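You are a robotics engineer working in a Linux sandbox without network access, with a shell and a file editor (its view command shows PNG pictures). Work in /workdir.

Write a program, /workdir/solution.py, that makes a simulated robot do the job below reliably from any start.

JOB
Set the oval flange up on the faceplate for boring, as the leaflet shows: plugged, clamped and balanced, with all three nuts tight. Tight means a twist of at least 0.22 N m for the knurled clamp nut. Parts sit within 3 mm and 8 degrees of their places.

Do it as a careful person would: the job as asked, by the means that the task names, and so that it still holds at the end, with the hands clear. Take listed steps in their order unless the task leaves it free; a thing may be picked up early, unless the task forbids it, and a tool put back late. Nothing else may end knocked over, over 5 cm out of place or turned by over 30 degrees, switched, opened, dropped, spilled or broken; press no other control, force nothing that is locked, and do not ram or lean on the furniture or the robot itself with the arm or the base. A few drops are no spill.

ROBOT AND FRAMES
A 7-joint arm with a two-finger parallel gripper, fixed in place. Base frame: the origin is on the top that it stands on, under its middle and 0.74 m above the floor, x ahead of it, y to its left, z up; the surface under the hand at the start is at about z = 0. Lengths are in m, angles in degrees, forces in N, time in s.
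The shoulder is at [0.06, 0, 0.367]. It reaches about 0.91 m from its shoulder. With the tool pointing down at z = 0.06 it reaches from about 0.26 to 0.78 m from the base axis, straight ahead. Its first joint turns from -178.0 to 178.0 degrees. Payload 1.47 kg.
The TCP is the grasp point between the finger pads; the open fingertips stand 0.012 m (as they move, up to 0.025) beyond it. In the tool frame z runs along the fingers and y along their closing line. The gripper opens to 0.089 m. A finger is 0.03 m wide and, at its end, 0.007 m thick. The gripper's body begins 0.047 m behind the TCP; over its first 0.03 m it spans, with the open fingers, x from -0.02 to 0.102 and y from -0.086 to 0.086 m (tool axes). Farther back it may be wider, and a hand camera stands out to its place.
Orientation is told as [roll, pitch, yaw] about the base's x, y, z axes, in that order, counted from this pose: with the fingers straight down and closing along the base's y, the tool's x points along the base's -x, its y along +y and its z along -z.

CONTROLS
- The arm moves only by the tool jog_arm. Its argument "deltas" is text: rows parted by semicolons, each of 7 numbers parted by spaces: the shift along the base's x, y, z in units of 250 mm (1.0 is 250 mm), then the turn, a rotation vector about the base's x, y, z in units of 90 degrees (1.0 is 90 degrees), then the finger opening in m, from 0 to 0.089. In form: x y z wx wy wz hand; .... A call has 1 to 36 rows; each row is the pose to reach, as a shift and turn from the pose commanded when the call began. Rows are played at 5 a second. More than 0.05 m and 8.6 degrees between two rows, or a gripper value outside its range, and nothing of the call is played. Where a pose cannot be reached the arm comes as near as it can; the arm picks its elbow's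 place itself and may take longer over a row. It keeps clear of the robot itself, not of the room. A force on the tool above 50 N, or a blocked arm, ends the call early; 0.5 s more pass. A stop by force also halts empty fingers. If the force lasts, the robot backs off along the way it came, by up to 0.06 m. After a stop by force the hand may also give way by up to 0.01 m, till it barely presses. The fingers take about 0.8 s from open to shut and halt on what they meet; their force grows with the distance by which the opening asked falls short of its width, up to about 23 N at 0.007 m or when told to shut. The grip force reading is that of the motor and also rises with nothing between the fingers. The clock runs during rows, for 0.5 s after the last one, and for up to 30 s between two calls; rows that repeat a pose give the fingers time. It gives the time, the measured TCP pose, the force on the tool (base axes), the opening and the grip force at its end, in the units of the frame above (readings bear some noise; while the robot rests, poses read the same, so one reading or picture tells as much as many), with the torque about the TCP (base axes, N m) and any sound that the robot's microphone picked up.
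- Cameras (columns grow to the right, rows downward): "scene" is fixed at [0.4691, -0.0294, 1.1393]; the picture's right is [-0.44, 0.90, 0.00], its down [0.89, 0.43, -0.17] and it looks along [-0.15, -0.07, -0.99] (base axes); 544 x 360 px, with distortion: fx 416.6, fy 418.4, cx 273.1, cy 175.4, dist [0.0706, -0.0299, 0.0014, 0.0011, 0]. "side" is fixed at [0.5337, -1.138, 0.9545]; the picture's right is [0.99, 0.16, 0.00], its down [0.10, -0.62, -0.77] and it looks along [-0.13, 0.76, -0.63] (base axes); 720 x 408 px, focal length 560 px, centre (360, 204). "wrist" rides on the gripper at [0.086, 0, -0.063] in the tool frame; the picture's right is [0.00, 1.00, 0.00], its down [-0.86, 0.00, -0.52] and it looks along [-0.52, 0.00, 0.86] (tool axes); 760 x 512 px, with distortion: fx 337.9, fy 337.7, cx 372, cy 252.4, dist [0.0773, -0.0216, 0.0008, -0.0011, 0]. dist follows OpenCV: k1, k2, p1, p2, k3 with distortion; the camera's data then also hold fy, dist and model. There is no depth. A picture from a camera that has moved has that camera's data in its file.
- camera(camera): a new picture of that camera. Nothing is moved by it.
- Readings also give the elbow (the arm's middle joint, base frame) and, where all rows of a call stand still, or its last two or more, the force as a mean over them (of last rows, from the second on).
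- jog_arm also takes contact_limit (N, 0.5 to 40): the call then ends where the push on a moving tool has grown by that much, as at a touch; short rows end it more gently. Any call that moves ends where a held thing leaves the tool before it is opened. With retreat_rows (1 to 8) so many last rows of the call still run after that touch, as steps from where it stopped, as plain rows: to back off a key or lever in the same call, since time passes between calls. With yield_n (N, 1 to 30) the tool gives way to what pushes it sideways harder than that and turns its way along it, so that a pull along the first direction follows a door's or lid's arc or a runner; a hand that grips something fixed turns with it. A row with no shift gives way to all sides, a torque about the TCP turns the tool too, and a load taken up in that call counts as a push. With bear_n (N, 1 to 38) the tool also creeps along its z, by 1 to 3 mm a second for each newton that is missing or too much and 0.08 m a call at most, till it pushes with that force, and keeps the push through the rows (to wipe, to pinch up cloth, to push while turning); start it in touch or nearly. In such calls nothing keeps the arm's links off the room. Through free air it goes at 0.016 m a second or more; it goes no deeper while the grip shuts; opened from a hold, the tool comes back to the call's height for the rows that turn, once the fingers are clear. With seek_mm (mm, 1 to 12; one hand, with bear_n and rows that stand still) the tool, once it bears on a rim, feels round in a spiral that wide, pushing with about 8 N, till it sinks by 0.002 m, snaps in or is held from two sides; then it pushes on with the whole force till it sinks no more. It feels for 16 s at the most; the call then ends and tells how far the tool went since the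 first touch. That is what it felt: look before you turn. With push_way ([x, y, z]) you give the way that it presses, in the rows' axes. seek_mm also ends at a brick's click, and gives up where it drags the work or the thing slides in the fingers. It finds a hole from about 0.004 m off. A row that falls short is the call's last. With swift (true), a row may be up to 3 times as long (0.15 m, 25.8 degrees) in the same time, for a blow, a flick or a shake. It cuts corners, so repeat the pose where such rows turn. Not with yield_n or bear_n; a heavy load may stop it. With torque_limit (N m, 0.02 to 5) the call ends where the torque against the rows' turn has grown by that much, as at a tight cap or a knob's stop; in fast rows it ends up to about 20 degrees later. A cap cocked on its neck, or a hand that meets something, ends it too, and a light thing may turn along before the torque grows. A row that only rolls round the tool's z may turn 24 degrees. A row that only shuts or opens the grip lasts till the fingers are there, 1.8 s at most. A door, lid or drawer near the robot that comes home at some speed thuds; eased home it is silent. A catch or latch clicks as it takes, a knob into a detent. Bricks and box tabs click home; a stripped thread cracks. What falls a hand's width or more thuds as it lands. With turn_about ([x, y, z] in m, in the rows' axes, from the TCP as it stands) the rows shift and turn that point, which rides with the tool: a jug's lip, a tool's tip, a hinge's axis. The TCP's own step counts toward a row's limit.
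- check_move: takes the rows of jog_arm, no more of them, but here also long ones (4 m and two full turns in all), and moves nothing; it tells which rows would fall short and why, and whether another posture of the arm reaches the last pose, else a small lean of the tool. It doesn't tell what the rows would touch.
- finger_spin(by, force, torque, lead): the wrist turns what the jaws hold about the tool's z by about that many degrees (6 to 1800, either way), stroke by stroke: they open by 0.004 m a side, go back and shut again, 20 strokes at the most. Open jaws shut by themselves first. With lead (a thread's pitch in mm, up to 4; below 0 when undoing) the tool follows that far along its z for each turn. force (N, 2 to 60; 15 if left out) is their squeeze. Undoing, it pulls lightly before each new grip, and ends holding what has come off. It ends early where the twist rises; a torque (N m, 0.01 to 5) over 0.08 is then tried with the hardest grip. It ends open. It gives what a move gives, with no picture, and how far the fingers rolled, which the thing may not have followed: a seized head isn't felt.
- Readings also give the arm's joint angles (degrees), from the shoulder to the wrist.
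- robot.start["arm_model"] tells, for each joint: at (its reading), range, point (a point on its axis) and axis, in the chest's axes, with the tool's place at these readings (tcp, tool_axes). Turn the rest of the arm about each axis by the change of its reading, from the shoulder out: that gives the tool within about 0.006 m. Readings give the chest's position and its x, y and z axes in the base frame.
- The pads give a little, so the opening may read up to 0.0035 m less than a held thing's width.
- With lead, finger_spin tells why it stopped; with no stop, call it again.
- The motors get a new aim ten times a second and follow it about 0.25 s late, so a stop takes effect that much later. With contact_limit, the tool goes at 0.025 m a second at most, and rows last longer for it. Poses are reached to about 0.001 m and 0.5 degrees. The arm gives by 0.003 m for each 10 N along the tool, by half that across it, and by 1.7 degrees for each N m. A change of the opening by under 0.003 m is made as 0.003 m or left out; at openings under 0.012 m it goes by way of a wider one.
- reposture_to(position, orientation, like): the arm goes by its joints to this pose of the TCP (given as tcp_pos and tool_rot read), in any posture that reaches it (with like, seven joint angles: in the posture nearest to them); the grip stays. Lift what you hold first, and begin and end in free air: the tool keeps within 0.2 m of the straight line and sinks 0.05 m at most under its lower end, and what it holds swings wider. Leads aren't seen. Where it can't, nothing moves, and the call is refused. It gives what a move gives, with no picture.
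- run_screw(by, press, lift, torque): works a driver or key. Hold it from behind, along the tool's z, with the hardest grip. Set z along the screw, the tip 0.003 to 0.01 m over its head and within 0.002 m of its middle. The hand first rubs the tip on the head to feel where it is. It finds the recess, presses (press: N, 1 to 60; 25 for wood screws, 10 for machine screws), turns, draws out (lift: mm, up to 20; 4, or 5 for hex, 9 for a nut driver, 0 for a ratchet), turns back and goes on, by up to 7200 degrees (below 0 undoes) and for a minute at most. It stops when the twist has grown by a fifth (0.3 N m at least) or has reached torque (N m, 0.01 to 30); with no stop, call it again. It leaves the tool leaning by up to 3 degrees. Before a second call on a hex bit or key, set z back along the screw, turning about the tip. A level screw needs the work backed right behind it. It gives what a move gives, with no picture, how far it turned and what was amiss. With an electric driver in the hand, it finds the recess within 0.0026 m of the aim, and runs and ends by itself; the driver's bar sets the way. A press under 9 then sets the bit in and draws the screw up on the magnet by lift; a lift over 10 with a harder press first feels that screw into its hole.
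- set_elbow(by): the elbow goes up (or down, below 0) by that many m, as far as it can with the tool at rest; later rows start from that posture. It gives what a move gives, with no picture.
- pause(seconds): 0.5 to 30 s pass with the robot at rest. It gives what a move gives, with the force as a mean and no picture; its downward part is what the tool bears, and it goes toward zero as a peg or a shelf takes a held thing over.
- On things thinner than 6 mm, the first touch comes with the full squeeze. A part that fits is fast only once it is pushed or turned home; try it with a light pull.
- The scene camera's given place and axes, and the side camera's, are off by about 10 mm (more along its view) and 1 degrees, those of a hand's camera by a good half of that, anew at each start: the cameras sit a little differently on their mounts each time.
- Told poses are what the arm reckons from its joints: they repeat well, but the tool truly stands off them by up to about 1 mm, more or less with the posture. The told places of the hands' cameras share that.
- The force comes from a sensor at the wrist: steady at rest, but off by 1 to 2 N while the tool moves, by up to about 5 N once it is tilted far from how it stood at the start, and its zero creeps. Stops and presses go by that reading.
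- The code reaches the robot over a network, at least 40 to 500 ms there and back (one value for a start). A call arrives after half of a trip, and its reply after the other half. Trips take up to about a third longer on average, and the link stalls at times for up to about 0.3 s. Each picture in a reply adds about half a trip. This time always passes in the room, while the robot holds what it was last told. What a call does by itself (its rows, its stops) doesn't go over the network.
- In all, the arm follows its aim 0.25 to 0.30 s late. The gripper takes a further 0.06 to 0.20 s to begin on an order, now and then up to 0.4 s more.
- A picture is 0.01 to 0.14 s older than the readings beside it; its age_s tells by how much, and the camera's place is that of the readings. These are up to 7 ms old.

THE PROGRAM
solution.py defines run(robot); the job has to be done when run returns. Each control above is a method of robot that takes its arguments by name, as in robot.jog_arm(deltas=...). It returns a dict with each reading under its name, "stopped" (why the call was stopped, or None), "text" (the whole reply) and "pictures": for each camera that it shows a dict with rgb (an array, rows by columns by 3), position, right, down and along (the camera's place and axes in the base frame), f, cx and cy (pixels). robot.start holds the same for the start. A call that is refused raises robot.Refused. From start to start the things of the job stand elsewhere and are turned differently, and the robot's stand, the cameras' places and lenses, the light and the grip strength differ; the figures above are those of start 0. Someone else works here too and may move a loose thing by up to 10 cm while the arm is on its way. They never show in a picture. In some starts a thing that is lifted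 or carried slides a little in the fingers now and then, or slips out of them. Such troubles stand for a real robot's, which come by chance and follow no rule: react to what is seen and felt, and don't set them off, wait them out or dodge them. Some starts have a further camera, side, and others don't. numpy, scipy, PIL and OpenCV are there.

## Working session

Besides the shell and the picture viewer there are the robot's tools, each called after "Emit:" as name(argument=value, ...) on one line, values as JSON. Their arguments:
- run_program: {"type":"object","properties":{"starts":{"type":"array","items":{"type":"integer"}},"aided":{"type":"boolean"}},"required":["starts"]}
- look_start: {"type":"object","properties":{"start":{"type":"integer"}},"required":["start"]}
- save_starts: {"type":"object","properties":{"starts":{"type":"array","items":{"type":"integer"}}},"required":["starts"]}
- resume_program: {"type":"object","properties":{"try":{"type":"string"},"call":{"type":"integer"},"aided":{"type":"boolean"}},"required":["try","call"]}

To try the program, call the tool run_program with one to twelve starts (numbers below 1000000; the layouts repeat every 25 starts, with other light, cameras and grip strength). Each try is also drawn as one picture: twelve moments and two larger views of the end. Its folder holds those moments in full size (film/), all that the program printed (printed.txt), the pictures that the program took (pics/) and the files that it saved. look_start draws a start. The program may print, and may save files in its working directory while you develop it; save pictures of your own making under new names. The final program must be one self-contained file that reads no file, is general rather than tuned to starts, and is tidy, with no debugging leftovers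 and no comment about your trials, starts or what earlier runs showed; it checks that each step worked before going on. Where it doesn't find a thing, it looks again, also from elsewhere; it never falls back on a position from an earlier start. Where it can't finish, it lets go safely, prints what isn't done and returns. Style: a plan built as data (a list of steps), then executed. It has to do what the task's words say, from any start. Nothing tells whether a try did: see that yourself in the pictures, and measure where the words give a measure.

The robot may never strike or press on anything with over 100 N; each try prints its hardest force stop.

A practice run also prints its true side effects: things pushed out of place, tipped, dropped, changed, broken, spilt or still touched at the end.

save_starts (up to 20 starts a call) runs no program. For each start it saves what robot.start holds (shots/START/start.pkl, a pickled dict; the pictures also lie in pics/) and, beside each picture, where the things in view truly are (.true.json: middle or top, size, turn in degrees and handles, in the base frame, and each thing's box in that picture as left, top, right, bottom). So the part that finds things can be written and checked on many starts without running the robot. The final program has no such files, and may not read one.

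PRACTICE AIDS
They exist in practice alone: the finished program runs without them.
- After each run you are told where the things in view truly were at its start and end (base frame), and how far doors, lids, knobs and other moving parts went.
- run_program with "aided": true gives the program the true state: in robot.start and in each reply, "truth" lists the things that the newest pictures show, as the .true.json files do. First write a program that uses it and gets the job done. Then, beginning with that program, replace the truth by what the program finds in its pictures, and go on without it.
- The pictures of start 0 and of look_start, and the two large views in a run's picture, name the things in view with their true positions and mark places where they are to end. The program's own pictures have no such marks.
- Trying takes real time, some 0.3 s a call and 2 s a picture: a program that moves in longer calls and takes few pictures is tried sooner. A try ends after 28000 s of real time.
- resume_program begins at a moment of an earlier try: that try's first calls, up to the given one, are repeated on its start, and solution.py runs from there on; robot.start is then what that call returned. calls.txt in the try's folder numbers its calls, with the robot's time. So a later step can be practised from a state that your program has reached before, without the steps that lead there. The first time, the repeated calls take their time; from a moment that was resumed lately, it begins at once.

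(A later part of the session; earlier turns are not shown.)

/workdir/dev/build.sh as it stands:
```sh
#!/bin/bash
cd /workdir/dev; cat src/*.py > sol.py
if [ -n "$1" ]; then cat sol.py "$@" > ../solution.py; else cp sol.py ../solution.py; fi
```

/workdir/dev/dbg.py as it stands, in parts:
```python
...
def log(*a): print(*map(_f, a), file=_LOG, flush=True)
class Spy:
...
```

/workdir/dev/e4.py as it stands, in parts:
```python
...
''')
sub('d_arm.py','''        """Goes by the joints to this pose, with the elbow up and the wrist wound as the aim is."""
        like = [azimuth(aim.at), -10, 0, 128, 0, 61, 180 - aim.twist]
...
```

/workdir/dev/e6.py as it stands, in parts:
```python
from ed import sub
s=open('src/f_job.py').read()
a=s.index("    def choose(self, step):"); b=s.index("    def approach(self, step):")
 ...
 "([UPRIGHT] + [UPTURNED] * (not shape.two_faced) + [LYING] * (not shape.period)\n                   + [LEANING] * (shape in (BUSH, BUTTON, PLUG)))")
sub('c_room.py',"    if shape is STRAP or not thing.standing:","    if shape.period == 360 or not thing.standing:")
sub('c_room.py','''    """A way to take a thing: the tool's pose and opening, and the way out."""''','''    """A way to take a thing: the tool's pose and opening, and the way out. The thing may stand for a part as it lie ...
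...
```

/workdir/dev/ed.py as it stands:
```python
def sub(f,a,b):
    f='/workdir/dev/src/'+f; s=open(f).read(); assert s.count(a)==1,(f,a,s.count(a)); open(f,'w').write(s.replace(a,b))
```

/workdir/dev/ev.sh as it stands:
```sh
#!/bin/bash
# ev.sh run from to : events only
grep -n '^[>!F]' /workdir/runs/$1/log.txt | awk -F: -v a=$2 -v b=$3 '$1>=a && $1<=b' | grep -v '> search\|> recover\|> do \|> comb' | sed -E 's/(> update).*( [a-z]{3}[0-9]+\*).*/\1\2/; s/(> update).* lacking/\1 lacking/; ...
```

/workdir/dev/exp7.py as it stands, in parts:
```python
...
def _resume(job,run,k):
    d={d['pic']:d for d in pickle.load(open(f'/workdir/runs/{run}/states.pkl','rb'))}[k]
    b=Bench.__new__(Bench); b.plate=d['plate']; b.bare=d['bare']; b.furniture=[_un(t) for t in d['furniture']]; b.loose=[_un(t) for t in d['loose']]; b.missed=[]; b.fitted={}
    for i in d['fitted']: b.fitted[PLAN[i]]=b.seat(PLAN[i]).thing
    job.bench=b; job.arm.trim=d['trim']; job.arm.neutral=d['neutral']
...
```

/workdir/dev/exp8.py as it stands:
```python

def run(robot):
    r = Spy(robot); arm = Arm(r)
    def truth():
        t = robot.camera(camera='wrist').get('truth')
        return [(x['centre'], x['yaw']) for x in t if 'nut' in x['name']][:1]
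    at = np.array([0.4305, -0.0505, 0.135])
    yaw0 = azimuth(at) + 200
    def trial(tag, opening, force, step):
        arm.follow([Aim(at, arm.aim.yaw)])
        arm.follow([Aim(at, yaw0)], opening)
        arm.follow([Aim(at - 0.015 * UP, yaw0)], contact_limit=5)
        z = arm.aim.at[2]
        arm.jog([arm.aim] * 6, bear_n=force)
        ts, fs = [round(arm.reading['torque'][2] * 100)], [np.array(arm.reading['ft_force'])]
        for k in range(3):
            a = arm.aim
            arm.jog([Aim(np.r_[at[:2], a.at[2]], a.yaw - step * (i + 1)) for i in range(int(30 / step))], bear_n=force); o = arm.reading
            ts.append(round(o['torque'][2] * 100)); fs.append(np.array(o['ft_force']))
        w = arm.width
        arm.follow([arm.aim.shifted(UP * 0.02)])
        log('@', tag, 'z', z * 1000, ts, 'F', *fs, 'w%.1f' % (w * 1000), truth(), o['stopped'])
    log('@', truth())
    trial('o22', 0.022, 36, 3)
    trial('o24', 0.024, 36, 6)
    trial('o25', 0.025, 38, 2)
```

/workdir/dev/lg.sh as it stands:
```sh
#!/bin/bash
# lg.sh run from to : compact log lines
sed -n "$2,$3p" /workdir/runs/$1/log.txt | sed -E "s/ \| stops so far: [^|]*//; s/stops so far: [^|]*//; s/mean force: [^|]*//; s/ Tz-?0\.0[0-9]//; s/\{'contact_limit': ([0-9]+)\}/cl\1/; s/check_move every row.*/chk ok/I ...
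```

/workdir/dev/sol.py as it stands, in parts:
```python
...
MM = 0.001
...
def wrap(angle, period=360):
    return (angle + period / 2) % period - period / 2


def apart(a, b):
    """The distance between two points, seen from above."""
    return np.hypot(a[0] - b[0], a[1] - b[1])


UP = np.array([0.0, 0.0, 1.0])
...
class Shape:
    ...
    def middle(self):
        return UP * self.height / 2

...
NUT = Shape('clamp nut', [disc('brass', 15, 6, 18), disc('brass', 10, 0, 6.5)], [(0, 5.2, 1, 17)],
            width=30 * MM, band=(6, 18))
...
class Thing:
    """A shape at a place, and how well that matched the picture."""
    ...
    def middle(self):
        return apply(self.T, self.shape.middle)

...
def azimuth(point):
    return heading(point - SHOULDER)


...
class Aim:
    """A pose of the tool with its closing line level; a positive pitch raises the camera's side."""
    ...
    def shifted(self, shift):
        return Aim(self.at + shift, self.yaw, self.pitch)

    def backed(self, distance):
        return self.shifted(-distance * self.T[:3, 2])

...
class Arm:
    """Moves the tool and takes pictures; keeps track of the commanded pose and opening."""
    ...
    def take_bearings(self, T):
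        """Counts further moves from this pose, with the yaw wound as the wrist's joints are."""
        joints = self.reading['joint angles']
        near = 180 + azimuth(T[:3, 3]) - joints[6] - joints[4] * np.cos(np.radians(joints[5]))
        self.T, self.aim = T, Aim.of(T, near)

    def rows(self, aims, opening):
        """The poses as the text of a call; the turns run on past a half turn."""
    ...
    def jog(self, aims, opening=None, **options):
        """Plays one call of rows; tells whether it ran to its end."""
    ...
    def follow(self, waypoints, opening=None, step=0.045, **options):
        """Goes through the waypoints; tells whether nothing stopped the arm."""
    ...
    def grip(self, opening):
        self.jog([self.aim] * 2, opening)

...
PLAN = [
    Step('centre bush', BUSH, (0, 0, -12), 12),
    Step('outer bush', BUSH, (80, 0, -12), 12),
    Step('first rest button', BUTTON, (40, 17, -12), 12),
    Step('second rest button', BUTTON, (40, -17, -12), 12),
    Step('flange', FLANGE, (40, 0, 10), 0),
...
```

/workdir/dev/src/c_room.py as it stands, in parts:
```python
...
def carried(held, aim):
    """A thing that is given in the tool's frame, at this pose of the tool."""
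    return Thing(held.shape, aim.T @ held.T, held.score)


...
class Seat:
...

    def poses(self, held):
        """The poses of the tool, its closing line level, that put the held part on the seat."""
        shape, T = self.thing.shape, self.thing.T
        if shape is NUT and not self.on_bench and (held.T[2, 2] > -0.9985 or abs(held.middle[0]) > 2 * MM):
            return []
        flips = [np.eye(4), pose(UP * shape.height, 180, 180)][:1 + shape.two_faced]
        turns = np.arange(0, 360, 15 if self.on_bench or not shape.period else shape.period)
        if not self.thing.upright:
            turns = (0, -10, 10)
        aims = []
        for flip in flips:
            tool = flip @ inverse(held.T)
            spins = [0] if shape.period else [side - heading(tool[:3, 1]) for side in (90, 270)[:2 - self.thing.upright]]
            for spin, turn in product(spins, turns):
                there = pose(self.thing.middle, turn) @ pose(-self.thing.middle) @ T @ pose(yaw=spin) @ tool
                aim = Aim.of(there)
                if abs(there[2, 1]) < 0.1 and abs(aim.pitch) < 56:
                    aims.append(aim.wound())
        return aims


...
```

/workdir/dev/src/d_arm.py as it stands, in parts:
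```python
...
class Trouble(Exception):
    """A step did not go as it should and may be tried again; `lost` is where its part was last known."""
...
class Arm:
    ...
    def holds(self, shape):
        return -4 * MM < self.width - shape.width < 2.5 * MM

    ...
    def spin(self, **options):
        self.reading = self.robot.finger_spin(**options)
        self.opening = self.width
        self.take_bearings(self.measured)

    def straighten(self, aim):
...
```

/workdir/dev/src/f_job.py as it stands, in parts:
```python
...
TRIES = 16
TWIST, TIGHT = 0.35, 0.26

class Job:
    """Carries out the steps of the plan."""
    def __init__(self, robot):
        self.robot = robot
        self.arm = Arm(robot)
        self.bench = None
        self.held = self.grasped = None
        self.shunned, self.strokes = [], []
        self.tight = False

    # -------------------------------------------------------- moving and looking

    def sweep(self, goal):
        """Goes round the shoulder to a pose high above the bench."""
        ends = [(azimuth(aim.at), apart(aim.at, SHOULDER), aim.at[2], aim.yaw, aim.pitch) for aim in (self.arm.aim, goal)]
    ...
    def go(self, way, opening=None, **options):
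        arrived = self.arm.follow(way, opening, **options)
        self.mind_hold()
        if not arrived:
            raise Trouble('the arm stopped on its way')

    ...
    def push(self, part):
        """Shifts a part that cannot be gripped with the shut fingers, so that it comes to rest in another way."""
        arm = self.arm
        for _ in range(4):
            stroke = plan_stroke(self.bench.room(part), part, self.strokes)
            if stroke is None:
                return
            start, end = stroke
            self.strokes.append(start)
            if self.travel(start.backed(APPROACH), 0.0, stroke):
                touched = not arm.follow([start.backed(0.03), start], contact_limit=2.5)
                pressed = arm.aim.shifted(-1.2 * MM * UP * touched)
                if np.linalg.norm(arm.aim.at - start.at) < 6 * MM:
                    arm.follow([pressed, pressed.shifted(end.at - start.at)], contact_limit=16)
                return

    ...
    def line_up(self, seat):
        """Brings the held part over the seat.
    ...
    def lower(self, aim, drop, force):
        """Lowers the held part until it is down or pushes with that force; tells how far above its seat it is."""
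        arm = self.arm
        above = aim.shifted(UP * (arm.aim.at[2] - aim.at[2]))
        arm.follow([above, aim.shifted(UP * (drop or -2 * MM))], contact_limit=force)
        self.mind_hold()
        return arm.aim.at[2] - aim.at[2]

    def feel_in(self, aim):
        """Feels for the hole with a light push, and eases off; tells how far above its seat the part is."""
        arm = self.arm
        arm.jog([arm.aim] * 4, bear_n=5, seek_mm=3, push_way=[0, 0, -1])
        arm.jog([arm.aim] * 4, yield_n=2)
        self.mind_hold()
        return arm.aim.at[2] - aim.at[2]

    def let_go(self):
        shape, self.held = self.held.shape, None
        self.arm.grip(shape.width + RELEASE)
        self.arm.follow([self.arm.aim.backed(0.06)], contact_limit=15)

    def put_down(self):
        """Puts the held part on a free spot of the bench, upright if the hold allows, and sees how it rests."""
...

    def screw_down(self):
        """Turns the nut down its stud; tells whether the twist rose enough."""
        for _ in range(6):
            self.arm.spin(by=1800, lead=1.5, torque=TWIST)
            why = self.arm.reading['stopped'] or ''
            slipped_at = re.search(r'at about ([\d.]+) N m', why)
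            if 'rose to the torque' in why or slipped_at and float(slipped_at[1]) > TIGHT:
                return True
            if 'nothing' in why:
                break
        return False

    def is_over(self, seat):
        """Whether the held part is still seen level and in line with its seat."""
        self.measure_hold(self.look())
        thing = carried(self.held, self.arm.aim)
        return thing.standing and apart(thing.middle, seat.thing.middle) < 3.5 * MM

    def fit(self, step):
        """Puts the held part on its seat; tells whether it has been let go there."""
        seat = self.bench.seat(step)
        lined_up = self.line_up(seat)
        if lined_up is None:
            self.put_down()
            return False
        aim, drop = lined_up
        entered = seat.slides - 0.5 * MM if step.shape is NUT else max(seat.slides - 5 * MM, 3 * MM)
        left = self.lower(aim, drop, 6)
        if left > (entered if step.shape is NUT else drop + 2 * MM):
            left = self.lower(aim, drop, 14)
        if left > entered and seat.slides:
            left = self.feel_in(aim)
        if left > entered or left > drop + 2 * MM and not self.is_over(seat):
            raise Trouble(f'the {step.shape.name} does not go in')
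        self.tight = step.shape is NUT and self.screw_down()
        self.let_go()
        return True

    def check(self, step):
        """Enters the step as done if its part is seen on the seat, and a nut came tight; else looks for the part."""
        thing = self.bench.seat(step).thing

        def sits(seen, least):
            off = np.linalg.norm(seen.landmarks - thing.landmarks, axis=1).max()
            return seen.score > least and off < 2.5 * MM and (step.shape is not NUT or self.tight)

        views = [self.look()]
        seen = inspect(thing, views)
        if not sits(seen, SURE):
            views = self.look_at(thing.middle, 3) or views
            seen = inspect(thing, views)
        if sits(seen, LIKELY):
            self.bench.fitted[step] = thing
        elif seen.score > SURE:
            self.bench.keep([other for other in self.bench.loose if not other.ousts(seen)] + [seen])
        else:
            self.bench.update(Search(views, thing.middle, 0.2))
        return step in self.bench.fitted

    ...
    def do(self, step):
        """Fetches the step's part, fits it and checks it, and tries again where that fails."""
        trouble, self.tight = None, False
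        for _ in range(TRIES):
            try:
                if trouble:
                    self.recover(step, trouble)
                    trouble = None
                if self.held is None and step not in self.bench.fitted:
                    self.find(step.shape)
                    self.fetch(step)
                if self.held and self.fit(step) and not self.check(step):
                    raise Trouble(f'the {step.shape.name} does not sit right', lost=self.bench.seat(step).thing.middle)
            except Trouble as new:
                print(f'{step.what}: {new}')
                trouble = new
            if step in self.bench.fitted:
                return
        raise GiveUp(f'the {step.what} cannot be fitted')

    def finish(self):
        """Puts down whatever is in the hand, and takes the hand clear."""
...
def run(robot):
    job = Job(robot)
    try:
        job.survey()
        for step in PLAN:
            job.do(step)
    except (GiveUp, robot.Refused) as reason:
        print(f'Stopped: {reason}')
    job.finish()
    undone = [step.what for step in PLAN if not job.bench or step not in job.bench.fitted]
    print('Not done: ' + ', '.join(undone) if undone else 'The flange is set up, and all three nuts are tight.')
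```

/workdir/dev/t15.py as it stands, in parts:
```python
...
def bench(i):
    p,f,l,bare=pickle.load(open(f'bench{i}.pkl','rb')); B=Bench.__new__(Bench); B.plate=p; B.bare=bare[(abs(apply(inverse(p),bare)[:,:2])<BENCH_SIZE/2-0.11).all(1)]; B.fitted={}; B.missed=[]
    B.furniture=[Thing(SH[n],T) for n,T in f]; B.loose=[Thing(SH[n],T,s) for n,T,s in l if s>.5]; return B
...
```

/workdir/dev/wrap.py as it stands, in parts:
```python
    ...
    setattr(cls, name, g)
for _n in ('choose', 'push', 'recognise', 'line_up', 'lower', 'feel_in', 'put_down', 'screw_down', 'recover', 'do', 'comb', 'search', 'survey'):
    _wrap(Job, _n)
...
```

```bash
cd /workdir/dev; grep '^@' ../runs/025_start24/log.txt | cut -c1-250; ./lg.sh 025_start24 1 14 260
```

```text
@ [([0.431, -0.05, 0.092], -142.0)]
@ o22 z 126.00 [9, 23, -5, 43] F [-14.6 -0.6 35.7] [-4.4 -6.5 35.6] [-3.3 0.6 5.0] [0.5 -15.1 36.2] w24.7 [([0.431, -0.05, 0.092], -142.0)] None
@ o24 z 125.90 [4, 25, -5, 43] F [-12.7 0.8 36.2] [-2.4 -9.3 32.9] [-2.6 1.2 3.7] [0.7 -14.5 35.5] w26.4 [([0.431, -0.05, 0.092], -142.0)] None
@ o25 z 125.90 [5, 32, -5, 45] F [-13.1 1.1 36.1] [-4.5 -16.2 35.7] [-3.8 1.4 5.9] [-2.3 -15.4 37.2] w29.5 [([0.431, -0.05, 0.092], -142.0)] None
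@ [([0.431, -0.05, 0.092], -142.0)]
 # 1 jog 2 t818 [430.2 -50.2 135.0] F [-0.2 -0.2 -0.3] w44.9 q 36 7 -42 149 10 27 109 
 # 2 jog 17 t822 [430.3 -50.1 135.1] F [-0.1 -0.3 -0.2] w22.1 q 21 5 -27 149 5 26 -16 
 # 3 jog 2 t823 [430.3 -50.1 135.0] F [-0.3 -0.2 -0.2] w22.1 q 20 5 -27 149 5 26 -23 
 # 4 jog 2 cl5 t824 [430.5 -50.4 126.0] F [-0.5 -0.4 0.7] w22.1 q 19 7 -26 149 7 25 -24 | stopped in row 2: touch
 # 5 jog 6 {'bear_n': 36} t826 [431.1 -51.3 125.5] F [-14.6 -0.6 35.7] w24.5 q 19 8 -25 148 9 25 -26 
 # 6 jog 10 {'bear_n': 36} t829 [437.0 -54.0 125.0] F [-4.4 -6.5 35.6] w25.9 q 24 9 -31 148 8 24 4 Tz0.23 
 # 7 jog 10 {'bear_n': 36} t830 [437.9 -52.7 126.5] F [-3.3 0.6 5.0] w22.1 q 24 8 -30 148 10 24 8 | stopped in row 4: the held thing left the tool; the commanded pose is now the measured one
 # 8 jog 10 {'bear_n': 36} t833 [441.4 -60.3 126.2] F [0.5 -15.1 36.2] w24.7 q 29 10 -36 147 12 25 36 Tz0.43 
 # 9 jog 2 t834 [430.9 -50.7 129.8] F [-0.3 -0.4 -0.3] w22.1 q 30 7 -36 149 10 25 39 
@ o22 z 126.00 [9, 23, -5, 43] F [-14.6 -0.6 35.7] [-4.4 -6.5 35.6] [-3.3 0.6 5.0] [0.5 -15.1 36.2] w24.7 [([0.431, -0.05, 0.092], -142.0)] None
 # 10 jog 2 t835 [431.1 -50.6 135.6] F [-0.2 -0.1 -0.2] w22.1 q 30 6 -37 149 8 26 40 
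 # 11 jog 10 t838 [430.3 -50.6 135.1] F [-0.1 -0.2 -0.3] w25.2 q 23 5 -29 149 5 26 -24 
 # 12 jog 2 cl5 t839 [431.0 -50.6 125.9] F [-0.8 -0.4 1.0] w23.5 q 22 7 -28 149 8 24 -26 | stopped in row 2: touch
```

```bash
cd /workdir/dev; grep -n "passed its limit\|^!" ../runs/021_start22/log.txt | cut -c1-200; grep -n "^!" ../runs/021_start21/log.txt | cut -c1-200
```

```text
271:  # 176 jog 4 {'contact_limit': 2.5} t314 [434.6 59.5 34.7] F [0.3 0.7 1.6] w5.8 q -4 26 8 144 -24 10 57 Tz0.00 joints allow a turn about the tool's z of: [190.0, -270.0] | stops so far: 1, the ha
274:! fetch second strap Trouble the strap clamp cannot be gripped as it lies
294:! fetch second strap Trouble the strap clamp cannot be gripped as it lies
524:! fetch weight nut Trouble the clamp nut has left the fingers
142:! fetch second rest button Trouble the rest button is not where it was
189:! fetch flange Trouble the oval flange has left the fingers
```

```bash
cd /workdir/dev; ./lg.sh 021_start22 258 325 250
```

```text
> measure_hold = None clamp([0.1 0.6 22.0] z[0.0, -0.0, -1.0] y0 s0.76) 
> line_up seat = Aim([471.4 -81.4 94.8] y45 tw56 p0.1) 0.0mm 
 # 170 jog 3 cl6 t300 [470.6 -80.0 94.9] F [0.3 0.2 0.3] w24.1 q -14 18 3 140 -3 22 126 | stopped in row 3: touch
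> lower Aim([471.4 -81.4 94.8] y45 tw56 p0.1) 0.0mm 6 = 0.1mm 
 # 171 jog 2 t302 [470.5 -79.9 94.8] F [-0.1 0.1 0.1] w29.5 q -14 18 3 140 -3 22 126 
 # 172 jog 3 cl15 t305 [470.4 -79.7 155.5] F [0.0 0.1 -0.2] w29.5 q -14 8 3 140 -1 32 125 
 # 173 pic 43
> inspect 1 off [-0.5 0.2 -0.2] tilt0 s0.91
> check first strap = True 
> do first strap = None 
> choose second strap = None 
 # 174 chk ok
 # 175 jog 18 t310 [433.4 58.9 115.4] F [-0.1 -0.2 0.1] w0.0 q -11 10 18 148 -9 23 46 
 # 176 jog 4 {'contact_limit': 2.5} t314 [434.6 59.5 34.7] F [0.3 0.7 1.6] w5.8 q -4 26 8 144 -24 10 57 | stopped in row 4: the force on the tool passed its limit at 50 N (the readings are from after the stop); the commanded pose is now the measured 
 # 177 jog 3 cl16 t317 [449.4 85.0 32.8] F [-0.2 -0.1 0.1] w0.0 q -1 28 10 141 -22 12 59 
> push clamp([445.2 33.3 4.9] z[0.0, 0.0, 1.0] y-42 s0.91) = None 
! fetch second strap Trouble the strap clamp cannot be gripped as it lies
 # 178 jog 3 cl15 t320 [449.2 84.8 93.4] F [0.0 0.3 0.1] w0.0 q -8 17 18 144 -14 21 53 
 # 179 chk ok
 # 180 jog 6 t322 [440.9 38.5 174.2] F [-0.2 0.1 -0.1] w0.0 q -5 -2 14 150 -17 29 78 
 # 181 pic 44
 # 182 chk ok
 # 183 jog 11 t325 [482.7 36.7 169.8] F [-0.2 0.3 -0.1] w0.0 q -7 10 12 133 -4 43 3 
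 # 184 pic 45
 # 185 chk ok
 # 186 jog 11 t328 [441.7 27.4 174.9] F [-0.1 0.1 0.0] w0.0 q -11 -2 13 150 20 30 -80 
 # 187 pic 46
> update = None cla92 wei95 wei94 was85 was84 was83 nut90 nut87 nut86 lacking [] 
> search [445.2 33.3 4.9] = None 
> recover second strap the strap clamp cannot be gripped as it lies = None 
> choose second strap = None 
 # 188 chk ok
 # 189 jog 13 t332 [436.0 69.8 115.9] F [0.0 0.3 0.3] w0.0 q -1 10 11 147 -5 23 24 
 # 190 jog 4 {'contact_limit': 2.5} t337 [436.1 69.6 34.2] F [-0.3 0.2 1.1] w0.0 q 2 26 6 145 -15 9 32 | stopped in row 4: touch
 # 191 jog 3 cl16 t339 [441.4 98.5 34.2] F [-0.9 -1.0 3.2] w0.0 q 6 27 6 142 -14 11 35 
> push clamp([450.4 41.1 4.8] z[0.0, -0.0, 1.0] y-43 s0.92) = None 
! fetch second strap Trouble the strap clamp cannot be gripped as it lies
 # 192 jog 3 cl15 t342 [441.1 99.0 92.7] F [-0.3 0.1 -0.3] w0.0 q 2 16 11 145 -9 20 31 
 # 193 chk ok
 # 194 jog 9 t345 [445.6 46.7 174.2] F [-0.5 -0.1 0.0] w0.0 q 6 -1 3 149 -18 29 79 
 # 195 pic 47
 # 196 chk ok
 # 197 jog 11 t348 [488.5 45.5 170.2] F [-0.3 0.2 0.0] w0.0 q 2 10 4 132 -1 43 1 
 # 198 pic 48
 # 199 chk ok
 # 200 jog 11 t351 [447.2 35.3 174.2] F [-0.2 0.3 0.0] w0.0 q -2 -1 5 149 18 29 -79 
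 # 201 pic 49
> update = None cla93 wei95 wei94 was85 was84 was83 nut90 nut87 nut86 lacking [] 
> search [450.4 41.1 4.8] = None 
> recover second strap the strap clamp cannot be gripped as it lies = None 
> choose second strap = Grasp(4.0 clamp([455.2 62.7 4.5] z[0.0, -0.0, 1.0] y-43 s0.93) Aim([455.2 62.7 26.0] y137 tw128 p0.0) o36) 
 # 202 chk ok
 # 203 jog 18 t356 [455.6 62.7 111.0] F [-0.4 0.2 0.1] w36.0 q 10 13 -1 144 0 24 52 
 # 204 jog 2 t358 [455.9 63.1 70.5] F [-0.1 0.3 0.0] w36.0 q 10 20 -1 143 1 17 52 
 # 205 pic 50
> recognise clamp([455.2 62.7 4.5] z[0.0, -0.0, 1.0] y-43 s0.93) = clamp([455.0 62.7 4.4] z[-0.0, 0.0, 1.0] y-43 s0.91) 
 # 206 jog 3 cl5 t360 [454.4 63.6 26.8] F [-0.4 0.1 0.1] w36.0 q 9 29 0 141 1 10 51 
 # 207 jog 2 t362 [454.3 63.5 26.8] F [-0.4 0.1 0.1] w24.1 q 9 29 0 141 1 10 51 
 # 208 jog 7 t364 [453.8 62.8 114.5] F [0.0 0.1 -1.1] w24.1 q 10 12 -0 144 1 24 51 
> fetch second strap = None clamp([-0.0 -0.0 21.5] z[0.0, 0.0, -1.0] y-0 s0.00) 
 # 209 chk ok
 # 210 jog 15 t368 [397.7 -153.1 133.7] F [-0.4 0.5 -1.0] w24.1 q -19 5 -5 149 1 26 -70 
 # 211 pic 51
> measure_hold = None clamp([0.0 0.8 25.1] z[0.01, 0.0, -1.0] y-0 s0.85) 
 # 212 chk ok
 # 213 jog 3 t369 [399.0 -152.3 137.1] F [-0.4 0.1 -1.0] w24.1 q -19 4 -5 150 2 26 -71 
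 # 214 pic 52
> measure_hold = None clamp([-0.0 0.8 25.1] z[0.01, 0.0, -1.0] y-0 s0.86) 
```

```bash
cd /workdir/dev; ./ev.sh 021_start21 180 290 200
```

```text
180:> choose flange = Grasp(1.2 flange([430.0 88.1 13.8] z[0, 0, 1.0] y139 s0.82) Aim([430.0 88.1 37.9] y190 tw177 p0.0) o44) 
185:> recognise flange([430.0 88.1 13.8] z[0, 0, 1.0] y139 s0.82) = flange([430.2 87.8 14.0] z[0, 0, 1.0] y140 s0.69) 
189:! fetch flange Trouble the oval flange has left the fingers
200:> update pos70*
203:> choose flange = Grasp(1.3 flange([416.8 78.1 13.7] z[0, 0, 1.0] y114 s0.83) Aim([419.9 78.6 37.5] y190 tw178 p-10.0) o44) 
208:> recognise flange([416.8 78.1 13.7] z[0, 0, 1.0] y114 s0.83) = flange([417.1 78.1 13.8] z[0, 0, 1.0] y114 s0.77) 
212:> fetch flange flange([1.0 0 24.0] z[-0.17, 0, -0.98] y-104) 
216:> measure_hold flange([1.5 -1.1 26.8] z[-0.17, 0, -0.99] y-103 s0.37) 
220:> measure_hold flange([1.5 -1.1 26.8] z[-0.17, 0, -0.99] y-103 s0.37) 
221:> line_up seat = Aim([509.0 -186.7 96.7] y212 tw234 p-9.8) 0.0mm 
223:> lower Aim([509.0 -186.7 96.7] y212 tw234 p-9.8) 0.0mm 6 = 2.3mm 
225:> lower Aim([509.0 -186.7 96.7] y212 tw234 p-9.8) 0.0mm 14 = -2.0mm 
229:> inspect 1 off [0.4 -0.4 -0.7] tilt1 s0.61
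239:> inspect 3 off [0.8 -1.0 0.1] tilt1 s0.82
240:> check flange = False 
242:> inspect 1 off [0.7 -1.5 -0.2] tilt1 s0.83
252:> inspect 3 off [0.7 -1.1 0.2] tilt1 s0.81
253:> check flange = False 
255:> choose flange = Grasp(1.1 flange([506.5 -188.5 70.2] z[-0.01, 0.01, 1.0] y-49 s0.81) Aim([506.4 -188.4 94.3] y170 tw193 p0.0) o44) 
260:> recognise flange([506.5 -188.5 70.2] z[-0.01, 0.01, 1.0] y-49 s0.81) = flange([506.5 -188.9 70.3] z[-0.02, 0.01, 1.0] y-48 s0.73) 
264:> fetch flange flange([0.1 0.1 24.1] z[-0.01, -0.01, -1.0] y39) 
268:> measure_hold flange([0.1 0.2 25.4] z[-0.01, -0.01, -1.0] y40 s0.58) 
269:> line_up seat = Aim([505.7 -187.7 95.4] y175 tw197 p-0.8) 0.0mm 
271:> lower Aim([505.7 -187.7 95.4] y175 tw197 p-0.8) 0.0mm 6 = -2.0mm 
275:> inspect 1 off [0.1 -0.4 0.1] tilt1 s0.72
276:> check flange = True 
278:> choose centre plug = Grasp(1.0 plug([426.1 295.0 21.0] z[0, 0, 1.0] y0 s0.71) Aim([426.1 295.0 48.5] y220 tw181 p0.0) o30) 
283:> recognise plug([426.1 295.0 21.0] z[0, 0, 1.0] y0 s0.71) = plug([426.2 294.5 20.9] z[0, 0, 1.0] y-0 s0.76) 
287:> fetch centre plug plug([0 0 27.5] z[0, 0, -1.0] y40) cpu2
```

```bash
cd /workdir/dev; cat > exp8.py <<'E'

def run(robot):
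    r = Spy(robot); arm = Arm(r)
    def truth():
        t = robot.camera(camera='wrist').get('truth')
        return [(x['centre'], x['yaw']) for x in t if 'nut' in x['name']][:1]
    at = np.array([0.4305, -0.0505, 0.135])
    yaw0 = azimuth(at) + 200
    def raw(aims, **opt):
        arm.reading = r.jog_arm(deltas=arm.rows(aims, arm.opening), **opt)
        if arm.reading['stopped']: arm.take_bearings(arm.measured)
        else: arm.T, arm.aim = aims[-1].T, aims[-1]
    def trial(tag, opening, force, step):
        arm.follow([Aim(at, arm.aim.yaw)])
        arm.follow([Aim(at, yaw0)], opening)
        arm.follow([Aim(at - 0.015 * UP, yaw0)], contact_limit=5)
        for _ in range(4):
            f = arm.reading['ft_force'][2]
            if f < force - 2: raw([arm.aim.shifted(-UP * min(force - f, 20) * 0.00025 * s) for s in (0.5, 1, 1)])
        ts, fs = [round(arm.reading['torque'][2] * 100)], [np.array(arm.reading['ft_force'])]
        for k in range(3):
            a = arm.aim
            raw([Aim(a.at, a.yaw - step * (i + 1)) for i in range(int(24 / step))]); o = arm.reading
            ts.append(round(o['torque'][2] * 100)); fs.append(np.array(o['ft_force']))
        w = arm.width; p = np.array(o['tcp_pos']) * 1000
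        raw([arm.aim.shifted(UP * 0.025)])
        log('@', tag, ts, 'F', *fs, 'w%.1f' % (w * 1000), p, truth(), o['stopped'])
    log('@', truth())
    trial('o14', 0.014, 36, 3)
    trial('o18', 0.018, 38, 3)
    trial('o0', 0.0, 38, 3)
E
./build.sh dbg.py exp8.py
```

```text
(no output)
```

Emit:
resume_program(try="021_start24", call=270, aided=true)

```text
start 24: the program ran to its end; ended at 875 s after 38 calls; force stops 0; side effects: none; picture: runs/026_start24/film.png
truly, at the start (base frame, m): oval flange middle [0.335, 0.124, 0.014], turned -61.0 degrees; locating bush middle [0.233, -0.1, 0.011], turned 170.0 degrees; rest button middle [0.219, -0.176, 0.011], turned -8.0 degrees; red locating plug middle [0.378, 0.399, 0.021], turned -25.0 degrees; heel post middle [0.316, 0.26, 0.021], turned -110.0 degrees; blue strap clamp middle [0.195, 0.281, 0.005], turned 126.0 degrees; locating bush middle [0.285, 0.064, 0.011], turned -60.0 degrees; rest button middle [0.41, 0.309, 0.011], turned 40.0 degrees; red locating plug middle [0.199, 0.384, 0.021], turned 118.0 degrees; heel post middle [0.237, 0.19, 0.01], turned 135.0 degrees; blue strap clamp middle [0.059, 0.304, 0.005], turned 126.0 degrees; large balance weight middle [0.543, -0.074, 0.007], turned 71.0 degrees; small balance weight middle [0.552, -0.407, 0.007], turned 28.0 degrees; thick clamp washer middle [0.48, -0.223, 0.023], turned -43.0 degrees; thick clamp washer middle [0.515, -0.256, 0.023], turned -43.0 degrees; thick clamp washer middle [0.55, -0.289, 0.023], turned -43.0 degrees
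truly, at the end (base frame, m): oval flange middle [0.4, -0.081, 0.07], turned -45.0 degrees; locating bush middle [0.428, -0.109, 0.045], turned 165.0 degrees; red locating plug middle [0.428, -0.109, 0.067], turned -155.0 degrees; heel post middle [0.452, -0.029, 0.055], turned -116.0 degrees; blue strap clamp middle [0.436, -0.045, 0.073], turned -46.0 degrees; rest button middle [0.412, -0.069, 0.045], turned 30.0 degrees; red locating plug middle [0.372, -0.052, 0.067], turned 17.0 degrees; heel post middle [0.347, -0.133, 0.055], turned 115.0 degrees; blue strap clamp middle [0.364, -0.117, 0.073], turned 135.0 degrees; large balance weight middle [0.32, -0.002, 0.053], turned 66.0 degrees; small balance weight middle [0.32, -0.002, 0.067], turned 22.0 degrees; thick clamp washer middle [0.368, -0.113, 0.081], turned 32.0 degrees; thick clamp washer middle [0.32, -0.001, 0.077], turned -43.0 degrees; thick clamp washer middle [0.431, -0.051, 0.08], turned 27.0 degrees; knurled clamp nut middle [0.431, -0.05, 0.092], turned -144.0 degrees; knurled clamp nut middle [0.733, -0.16, 0.009], turned -58.0 degrees
```

```bash
cd /workdir/dev; grep '^@' ../runs/026_start24/log.txt | cut -c1-250; ./lg.sh 026_start24 4 14 200
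```

```text
@ [([0.431, -0.05, 0.092], -142.0)]
@ o14 [15, 22, 33, 36] F [-13.8 -0.3 33.2] [-7.8 -2.1 32.5] [-3.9 -6.8 30.5] [-3.8 -11.9 30.9] w16.1 [437.3 -57.8 126.0] [([0.431, -0.05, 0.092], -143.0)] None
@ o18 [9, 22, 26, 1] F [-14.8 -0.4 36.4] [-6.5 -3.1 32.6] [0.2 -5.2 29.2] [-1.3 0.0 2.8] w18.0 [438.3 -58.8 126.2] [([0.431, -0.05, 0.092], -144.0)] stopped in row 8: the held thing left the tool; the commanded pose is now the measured one
@ o0 [1, 29, 29, 30] F [-16.7 1.9 38.9] [-10.7 -1.7 35.4] [-10.8 -5.6 36.6] [-10.3 -7.4 37.2] w0.0 [434.6 -54.8 125.2] [([0.431, -0.05, 0.092], -144.0)] None
 # 3 jog 2 t823 [430.5 -50.4 135.3] F [-0.2 -0.2 -0.2] w13.9 q 20 5 -27 149 5 26 -24 
 # 4 jog 2 cl5 t824 [430.6 -50.6 126.1] F [-0.5 0.1 0.8] w13.9 q 19 7 -26 149 7 25 -25 | stopped in row 2: touch
 # 5 jog 3 t825 [430.6 -50.9 126.0] F [-6.5 0.0 14.6] w14.4 q 19 7 -26 149 8 25 -26 
 # 6 jog 3 t827 [430.7 -51.1 125.9] F [-12.3 0.5 28.2] w14.9 q 19 7 -26 149 8 25 -27 Tz0.12 
 # 7 jog 3 t828 [430.7 -51.1 125.9] F [-13.8 -0.6 33.1] w14.9 q 19 7 -26 149 8 25 -27 Tz0.15 
 # 8 jog 3 t829 [430.7 -51.1 125.9] F [-13.8 -0.3 33.2] w14.9 q 19 7 -26 149 8 25 -27 Tz0.15 
 # 9 jog 8 t832 [435.0 -52.2 126.0] F [-7.8 -2.1 32.5] w14.4 q 22 8 -29 148 9 25 -3 Tz0.22 
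 # 10 jog 8 t834 [437.2 -54.7 126.3] F [-3.9 -6.8 30.5] w16.1 q 26 9 -32 148 11 25 20 Tz0.33 
 # 11 jog 8 t836 [437.3 -57.8 126.0] F [-3.8 -11.9 30.9] w16.1 q 29 9 -36 147 13 25 41 Tz0.36 
 # 12 jog 1 t837 [429.6 -50.2 137.9] F [-0.1 -0.4 -0.4] w13.9 q 31 5 -38 149 7 27 47 | stopped in row 1: the held thing left the tool; the commanded pose is now the measured one
@ o14 [15, 22, 33, 36] F [-13.8 -0.3 33.2] [-7.8 -2.1 32.5] [-3.9 -6.8 30.5] [-3.8 -11.9 30.9] w16.1 [437.3 -57.8 126.0] [([0.431, -0.05, 0.092], -143.0)] None
```

```bash
cd /workdir/dev; cat > exp8.py <<'E'

def run(robot):
    r = Spy(robot); arm = Arm(r)
    def truth():
        t = robot.camera(camera='wrist').get('truth')
        return [x['yaw'] for x in t if 'nut' in x['name']][:1]
    at = np.array([0.4305, -0.0505, 0.110])
    yaw0 = azimuth(at) + 150
    arm.follow([Aim(at, yaw0)], 0.040)
    arm.grip(0.0); arm.jog([arm.aim] * 2)
    for k in range(1, 7):
        arm.jog([Aim(at, yaw0 + 10 * (k - 1) + 2 * i) for i in range(1, 6)])
        log('@ undo', 10 * k, arm.reading['torque'][2], truth())
    for k in range(1, 26):
        arm.jog([Aim(at, yaw0 + 60 - 4 * (k - 1) - 2 * i) for i in range(1, 3)])
        log('@ do', 60 - 4 * k, arm.reading['torque'][2], truth())
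E
./build.sh dbg.py exp8.py
```

```text
(no output)
```

Emit:
resume_program(try="021_start24", call=270, aided=true)

```text
start 24: the program ran to its end; ended at 866 s after 65 calls; force stops 0; side effects: fp nut0 is still touched; picture: runs/027_start24/film.png
truly, at the start (base frame, m): oval flange middle [0.335, 0.124, 0.014], turned -61.0 degrees; locating bush middle [0.233, -0.1, 0.011], turned 170.0 degrees; rest button middle [0.219, -0.176, 0.011], turned -8.0 degrees; red locating plug middle [0.378, 0.399, 0.021], turned -25.0 degrees; heel post middle [0.316, 0.26, 0.021], turned -110.0 degrees; blue strap clamp middle [0.195, 0.281, 0.005], turned 126.0 degrees; locating bush middle [0.285, 0.064, 0.011], turned -60.0 degrees; rest button middle [0.41, 0.309, 0.011], turned 40.0 degrees; red locating plug middle [0.199, 0.384, 0.021], turned 118.0 degrees; heel post middle [0.237, 0.19, 0.01], turned 135.0 degrees; blue strap clamp middle [0.059, 0.304, 0.005], turned 126.0 degrees; large balance weight middle [0.543, -0.074, 0.007], turned 71.0 degrees; small balance weight middle [0.552, -0.407, 0.007], turned 28.0 degrees; thick clamp washer middle [0.48, -0.223, 0.023], turned -43.0 degrees; thick clamp washer middle [0.515, -0.256, 0.023], turned -43.0 degrees; thick clamp washer middle [0.55, -0.289, 0.023], turned -43.0 degrees
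truly, at the end (base frame, m): oval flange middle [0.4, -0.081, 0.07], turned -45.0 degrees; locating bush middle [0.428, -0.109, 0.045], turned 165.0 degrees; red locating plug middle [0.428, -0.109, 0.067], turned -156.0 degrees; heel post middle [0.452, -0.029, 0.055], turned -116.0 degrees; blue strap clamp middle [0.436, -0.045, 0.073], turned -46.0 degrees; red locating plug middle [0.372, -0.052, 0.067], turned 17.0 degrees; heel post middle [0.347, -0.133, 0.055], turned 115.0 degrees; blue strap clamp middle [0.364, -0.117, 0.073], turned 135.0 degrees; large balance weight middle [0.32, -0.002, 0.053], turned 66.0 degrees; small balance weight middle [0.32, -0.002, 0.067], turned 22.0 degrees; thick clamp washer middle [0.368, -0.113, 0.081], turned 32.0 degrees; thick clamp washer middle [0.32, -0.001, 0.077], turned -43.0 degrees; thick clamp washer middle [0.431, -0.051, 0.08], turned 28.0 degrees; knurled clamp nut middle [0.431, -0.05, 0.092], turned -142.0 degrees; knurled clamp nut middle [0.733, -0.16, 0.009], turned -58.0 degrees; knurled clamp nut middle [0.494, -0.33, 0.009], turned 123.0 degrees
```

```bash
cd /workdir/dev; grep '^@' ../runs/027_start24/log.txt | cut -c3-250 | tr '\n' ';'
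```

```text
undo 10 -0.020 [-141.0];undo 20 -0.070 [-141.0];undo 30 -0.16 [-140.0];undo 40 -0.080 [-139.0];undo 50 -0.21 [-138.0];undo 60 -0.14 [-137.0];do 56 0.100 [-137.0];do 52 0.14 [-137.0];do 48 0.15 [-137.0];do 44 0.16 [-138.0];do 40 0.18 [-138.0];do 36 0.19 [-138.0];do 32 0.13 [-138.0];do 28 0.12 [-139.0];do 24 0.070 [-139.0];do 20 0.17 [-139.0];do 16 0.14 [-139.0];do 12 0.17 [-139.0];do 8 0.18 [-140.0];do 4 0.17 [-140.0];do 0 0.12 [-140.0];do -4 0.13 [-140.0];do -8 0.17 [-140.0];do -12 0.16 [-141.0];do -16 0.14 [-141.0];do -20 0.18 [-141.0];do -24 0.19 [-141.0];do -28 0.17 [-142.0];do -32 0.12 [-142.0];do -36 0.14 [-142.0];do -40 0.18 [-142.0];
```

```bash
cd /workdir/dev; cat > exp8.py <<'E'

def run(robot):
    r = Spy(robot); arm = Arm(r)
    def truth():
        t = robot.camera(camera='wrist').get('truth')
        return [x['yaw'] for x in t if 'nut' in x['name']][0]
    at = np.array([0.4305, -0.0505, 0.110])
    yaw0 = azimuth(at) + 100
    y0 = truth()
    for rep in range(5):
        arm.follow([Aim(at, yaw0)], 0.040)
        arm.grip(0.0)
        for k in range(3):
            arm.jog([Aim(at, yaw0 + 36 * k + i) for i in range(1, 37)])
            y = truth(); log('@ undo', arm.reading['torque'][2], y)
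            if abs(wrap(y - y0)) > 60: break
        if abs(wrap(y - y0)) > 60: break
        arm.grip(0.04)
    else:
        return
    y1 = arm.aim.yaw
    for k in range(1, 22):
        arm.jog([Aim(at, y1 - 4 * (k - 1) - 2 * i) for i in range(1, 3)])
        log('@ do', arm.reading['torque'][2], truth())
    arm.grip(0.04)
E
./build.sh dbg.py exp8.py
```

```text
(no output)
```

Emit:
resume_program(try="021_start24", call=270, aided=true)

```text
start 24: the program ran to its end; ended at 887 s after 57 calls; force stops 0; side effects: none; picture: runs/028_start24/film.png
truly, at the start (base frame, m): oval flange middle [0.335, 0.124, 0.014], turned -61.0 degrees; locating bush middle [0.233, -0.1, 0.011], turned 170.0 degrees; rest button middle [0.219, -0.176, 0.011], turned -8.0 degrees; red locating plug middle [0.378, 0.399, 0.021], turned -25.0 degrees; heel post middle [0.316, 0.26, 0.021], turned -110.0 degrees; blue strap clamp middle [0.195, 0.281, 0.005], turned 126.0 degrees; locating bush middle [0.285, 0.064, 0.011], turned -60.0 degrees; rest button middle [0.41, 0.309, 0.011], turned 40.0 degrees; red locating plug middle [0.199, 0.384, 0.021], turned 118.0 degrees; heel post middle [0.237, 0.19, 0.01], turned 135.0 degrees; blue strap clamp middle [0.059, 0.304, 0.005], turned 126.0 degrees; large balance weight middle [0.543, -0.074, 0.007], turned 71.0 degrees; small balance weight middle [0.552, -0.407, 0.007], turned 28.0 degrees; thick clamp washer middle [0.48, -0.223, 0.023], turned -43.0 degrees; thick clamp washer middle [0.515, -0.256, 0.023], turned -43.0 degrees; thick clamp washer middle [0.55, -0.289, 0.023], turned -43.0 degrees
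truly, at the end (base frame, m): oval flange middle [0.4, -0.081, 0.07], turned -45.0 degrees; locating bush middle [0.428, -0.109, 0.045], turned 165.0 degrees; red locating plug middle [0.428, -0.109, 0.067], turned -155.0 degrees; heel post middle [0.452, -0.029, 0.055], turned -116.0 degrees; blue strap clamp middle [0.436, -0.045, 0.073], turned -46.0 degrees; rest button middle [0.412, -0.069, 0.045], turned 30.0 degrees; red locating plug middle [0.372, -0.053, 0.067], turned 17.0 degrees; heel post middle [0.347, -0.133, 0.055], turned 115.0 degrees; blue strap clamp middle [0.364, -0.117, 0.073], turned 135.0 degrees; large balance weight middle [0.32, -0.002, 0.053], turned 66.0 degrees; small balance weight middle [0.32, -0.002, 0.067], turned 22.0 degrees; thick clamp washer middle [0.368, -0.113, 0.081], turned 32.0 degrees; thick clamp washer middle [0.32, -0.001, 0.077], turned -43.0 degrees; thick clamp washer middle [0.431, -0.05, 0.081], turned 29.0 degrees; knurled clamp nut middle [0.431, -0.05, 0.092], turned -130.0 degrees; knurled clamp nut middle [0.733, -0.16, 0.009], turned -58.0 degrees
```

```bash
cd /workdir/dev; grep '^@' ../runs/028_start24/log.txt | cut -c3-250 | tr '\n' ';'
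```

```text
undo -0.14 -138.00;undo -0.11 -132.00;undo -0.020 -99.00;undo -0.010 -63.00;do 0.010 -67.00;do 0.020 -71.00;do -0.020 -75.00;do 0.040 -79.00;do 0.030 -83.00;do 0.010 -87.00;do 0.040 -91.00;do 0.040 -95.00;do 0.060 -99.00;do 0.070 -103.00;do 0.080 -107.00;do 0.080 -110.00;do 0.100 -114.00;do 0.100 -116.00;do 0.13 -118.00;do 0.12 -120.00;do 0.15 -123.00;do 0.100 -125.00;do 0.15 -127.00;do 0.11 -129.00;do 0.14 -129.00;
```

```bash
cd /workdir/dev; python - <<'E'
from ed import sub
sub('c_room.py', '''    def poses(self, held):
        """The poses of the tool''', '''    def threads(self, thing):
        """Whether the thing is a nut that has begun to go down this stud."""
        return (thing.shape is NUT and thing.upright and apart(thing.middle, self.thing.middle) < 4 * MM
                and thing.middle[2] < self.thing.middle[2] + self.slides)

    def poses(self, held):
        """The poses of the tool''')
sub('f_job.py', "TWIST, TIGHT = 0.35, 0.26", '''
# Twists in N m: what counts as tight, what leaves a margin over that, and what the fingers try for.
TIGHT, AMPLE, TWIST = 0.22, 0.29, 0.35
LEAD = 1.5''')
sub('f_job.py', '''        self.tight = False

    # ----''', '''        self.twists = {}

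    # ----''')
sub('f_job.py', '''        self.shunned, self.strokes = [], []
        self.go(way, step=0.02)
''', '''        self.shunned, self.strokes = [], []
        if bench.seat(step).threads(seen):
            if step not in self.twists:
                return
            self.unscrew(step)
        self.go(way, step=0.02)
''')
old = open('src/f_job.py').read()
a = old.index("    def screw_down(self):"); b = old.index("    def is_over(self, seat):")
new = old[:a] + old[b:]
a = new.index("    def fit(self, step):"); b = new.index("    def check(self, step):")
new = new[:a] + '''    def insert(self, seat):
        """Puts the held part on its seat, or a nut on the tip of its stud; tells whether the hold suited that."""
        lined_up = self.line_up(seat)
        if lined_up is None:
            return False
        (aim, drop), shape = lined_up, seat.thing.shape
        entered = seat.slides - 0.5 * MM if shape is NUT else max(seat.slides - 5 * MM, 3 * MM)
        left = self.lower(aim, drop, 6)
        if left > (entered if shape is NUT else drop + 2 * MM):
            left = self.lower(aim, drop, 14)
        if left > entered and seat.slides:
            left = self.feel_in(aim)
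        if left > entered or left > drop + 2 * MM and not self.is_over(seat):
            raise Trouble(f'the {shape.name} does not go in')
        return True

    def screw_down(self, step):
        """Turns the nut until it goes no further, and notes the most twist that was felt."""
        arm, twists = self.arm, []
        for _ in range(7):
            why = arm.spin(by=1800, lead=LEAD, torque=TWIST)
            if 'nothing' in why:
                return
            twists += [TWIST] if 'rose to the torque' in why else map(float, re.findall(r'at about ([\\d.]+) N m', why))
            if len(twists) > 1 or max(twists, default=0) >= AMPLE:
                break
        self.twists[step] = max(twists, default=0)
        self.nip_up(self.bench.seat(step), min(round((AMPLE - self.twists[step]) / 0.01), 12))

    def nip_up(self, seat, count):
        """Gives a nut on which the fingers slip early that many slow strokes more, each of which gains a little."""
        arm = self.arm
        at = np.r_[arm.aim.at[:2], max(arm.aim.at[2], seat.thing.middle[2] + 0.02)]
        stroke = [Aim(at, azimuth(at) + twist) for twist in np.linspace(207, 153, 36)]
        for _ in range(count):
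            arm.follow(stroke[:1], NUT.width + 0.01, contact_limit=10)
            arm.grip(0.0)
            arm.jog(stroke)
            arm.grip(NUT.width + 0.01)

    def unscrew(self, step):
        """Takes off a nut that would go no further although it is not down."""
        del self.twists[step]
        for _ in range(4):
            self.arm.spin(by=-1800, lead=-LEAD, torque=TWIST)
            if self.arm.holds(NUT):
                return self.arm.grip(0.0)
        self.let_go()
        raise Trouble('the nut does not come off', lost=self.arm.aim.at)

    def fit(self, step):
        """Puts the held part in its place; tells whether it has been let go there."""
        seat = self.bench.seat(step)
        if not seat.threads(carried(self.held, self.arm.aim)) and not self.insert(seat):
            self.put_down()
            return False
        if step.shape is NUT:
            self.screw_down(step)
        self.let_go()
        return True

''' + new[b:]
open('src/f_job.py', 'w').write(new)
sub('f_job.py', "(step.shape is not NUT or self.tight)", "(step.shape is not NUT or step in self.twists)")
sub('f_job.py', "and a nut came tight; else", "and a nut was turned home; else")
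sub('f_job.py', "trouble, self.tight = None, False", "trouble = None")
sub('f_job.py', '''    print('Not done: ' ''', '''    undone += [f'the tightness of the {step.what}' for step in PLAN if job.twists.get(step, TIGHT) < TIGHT]
    print('Not done: ' ''')
sub('d_arm.py', '''        self.reading = self.robot.finger_spin(**options)
        self.opening = self.width
        self.take_bearings(self.measured)
''', '''        """Spins what is between the fingers; tells why that stopped, if it did."""
        self.reading = self.robot.finger_spin(**options)
        self.opening = self.width
        self.take_bearings(self.measured)
        return self.reading['stopped'] or ''
''')
sub('f_job.py', '''                touched = not arm.follow([start.backed(0.03), start], contact_limit=2.5)
''', '''                way = [start.backed(0.03)] + [start.backed(back) for back in np.linspace(0.008, 0, 5)]
                touched = not arm.follow(way, contact_limit=2.5)
''')
E
sed -i "s/'put_down', 'screw_down',/'put_down', 'screw_down', 'unscrew',/" dbg.py; cat exp7.py
```

```text
_SH={v.name:v for v in list(globals().values()) if isinstance(v,Shape)}
def _un(t): return Thing(_SH[t[0]],t[1],t[2]) if t else None
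def _resume(job,run,k):
    d={d['pic']:d for d in pickle.load(open(f'/workdir/runs/{run}/states.pkl','rb'))}[k]
    b=Bench.__new__(Bench); b.plate=d['plate']; b.bare=d['bare']; b.furniture=[_un(t) for t in d['furniture']]; b.loose=[_un(t) for t in d['loose']]; b.missed=[]; b.fitted={}
    for i in d['fitted']: b.fitted[PLAN[i]]=b.seat(PLAN[i]).thing
    job.bench=b; job.arm.trim=d['trim']; job.arm.neutral=d['neutral']
def _run(robot):
    job=Job(robot); _resume(job,'016_start16',44)
    job.bench.loose=[t for t in job.bench.loose if t.shape is not BUTTON]
    job.search(np.array([.165,-.402,0]))
    for shape,n in ((BUTTON,3),(STRAP,1),(NUT,1),(LARGE_WEIGHT,1)):
        for _ in range(n):
            t=job.bench.stock(shape)[0]; job.push(t); job.back_off(); job.search(t.middle,2)
            log('> RESULT',_d(t),'->',_d(min(job.bench.stock(shape),key=lambda o:apart(o.middle,t.middle))))
    job.finish()
_ps=plan_stroke
def plan_stroke(*a):
    r=_ps(*a); log('> stroke',_d(r)); return r
```

```bash
cd /workdir/dev; python - <<'E'
from ed import sub
sub('f_job.py', '''        arm, twists = self.arm, []
''', '''        arm, twists = self.arm, []
        self.twists.pop(step, None)
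''')
E
head -6 exp7.py > res.py; cat res.py > exp9.py; cat >> exp9.py <<'E'
def _run(robot):
    job=Job(robot); _resume(job,'021_start24',61)
    def yaw():
        t = robot.camera(camera='wrist').get('truth')
        log('> TRUE', [(x['centre'], x['yaw']) for x in t if 'nut' in x['name']][:1])
    step = PLAN[16]; seat = job.bench.seat(step)
    yaw(); job.nip_up(seat, 5); yaw()
    job.arm.follow([job.arm.aim.backed(0.06)])
    job.bench.loose.append(Thing(NUT, seat.thing.T, 0.9)); job.twists[step] = 0.3
    job.do(step); yaw()
    log('> twists', job.twists.values())
    job.finish()
E
./build.sh dbg.py wrap.py exp9.py
```

```text
(no output)
```

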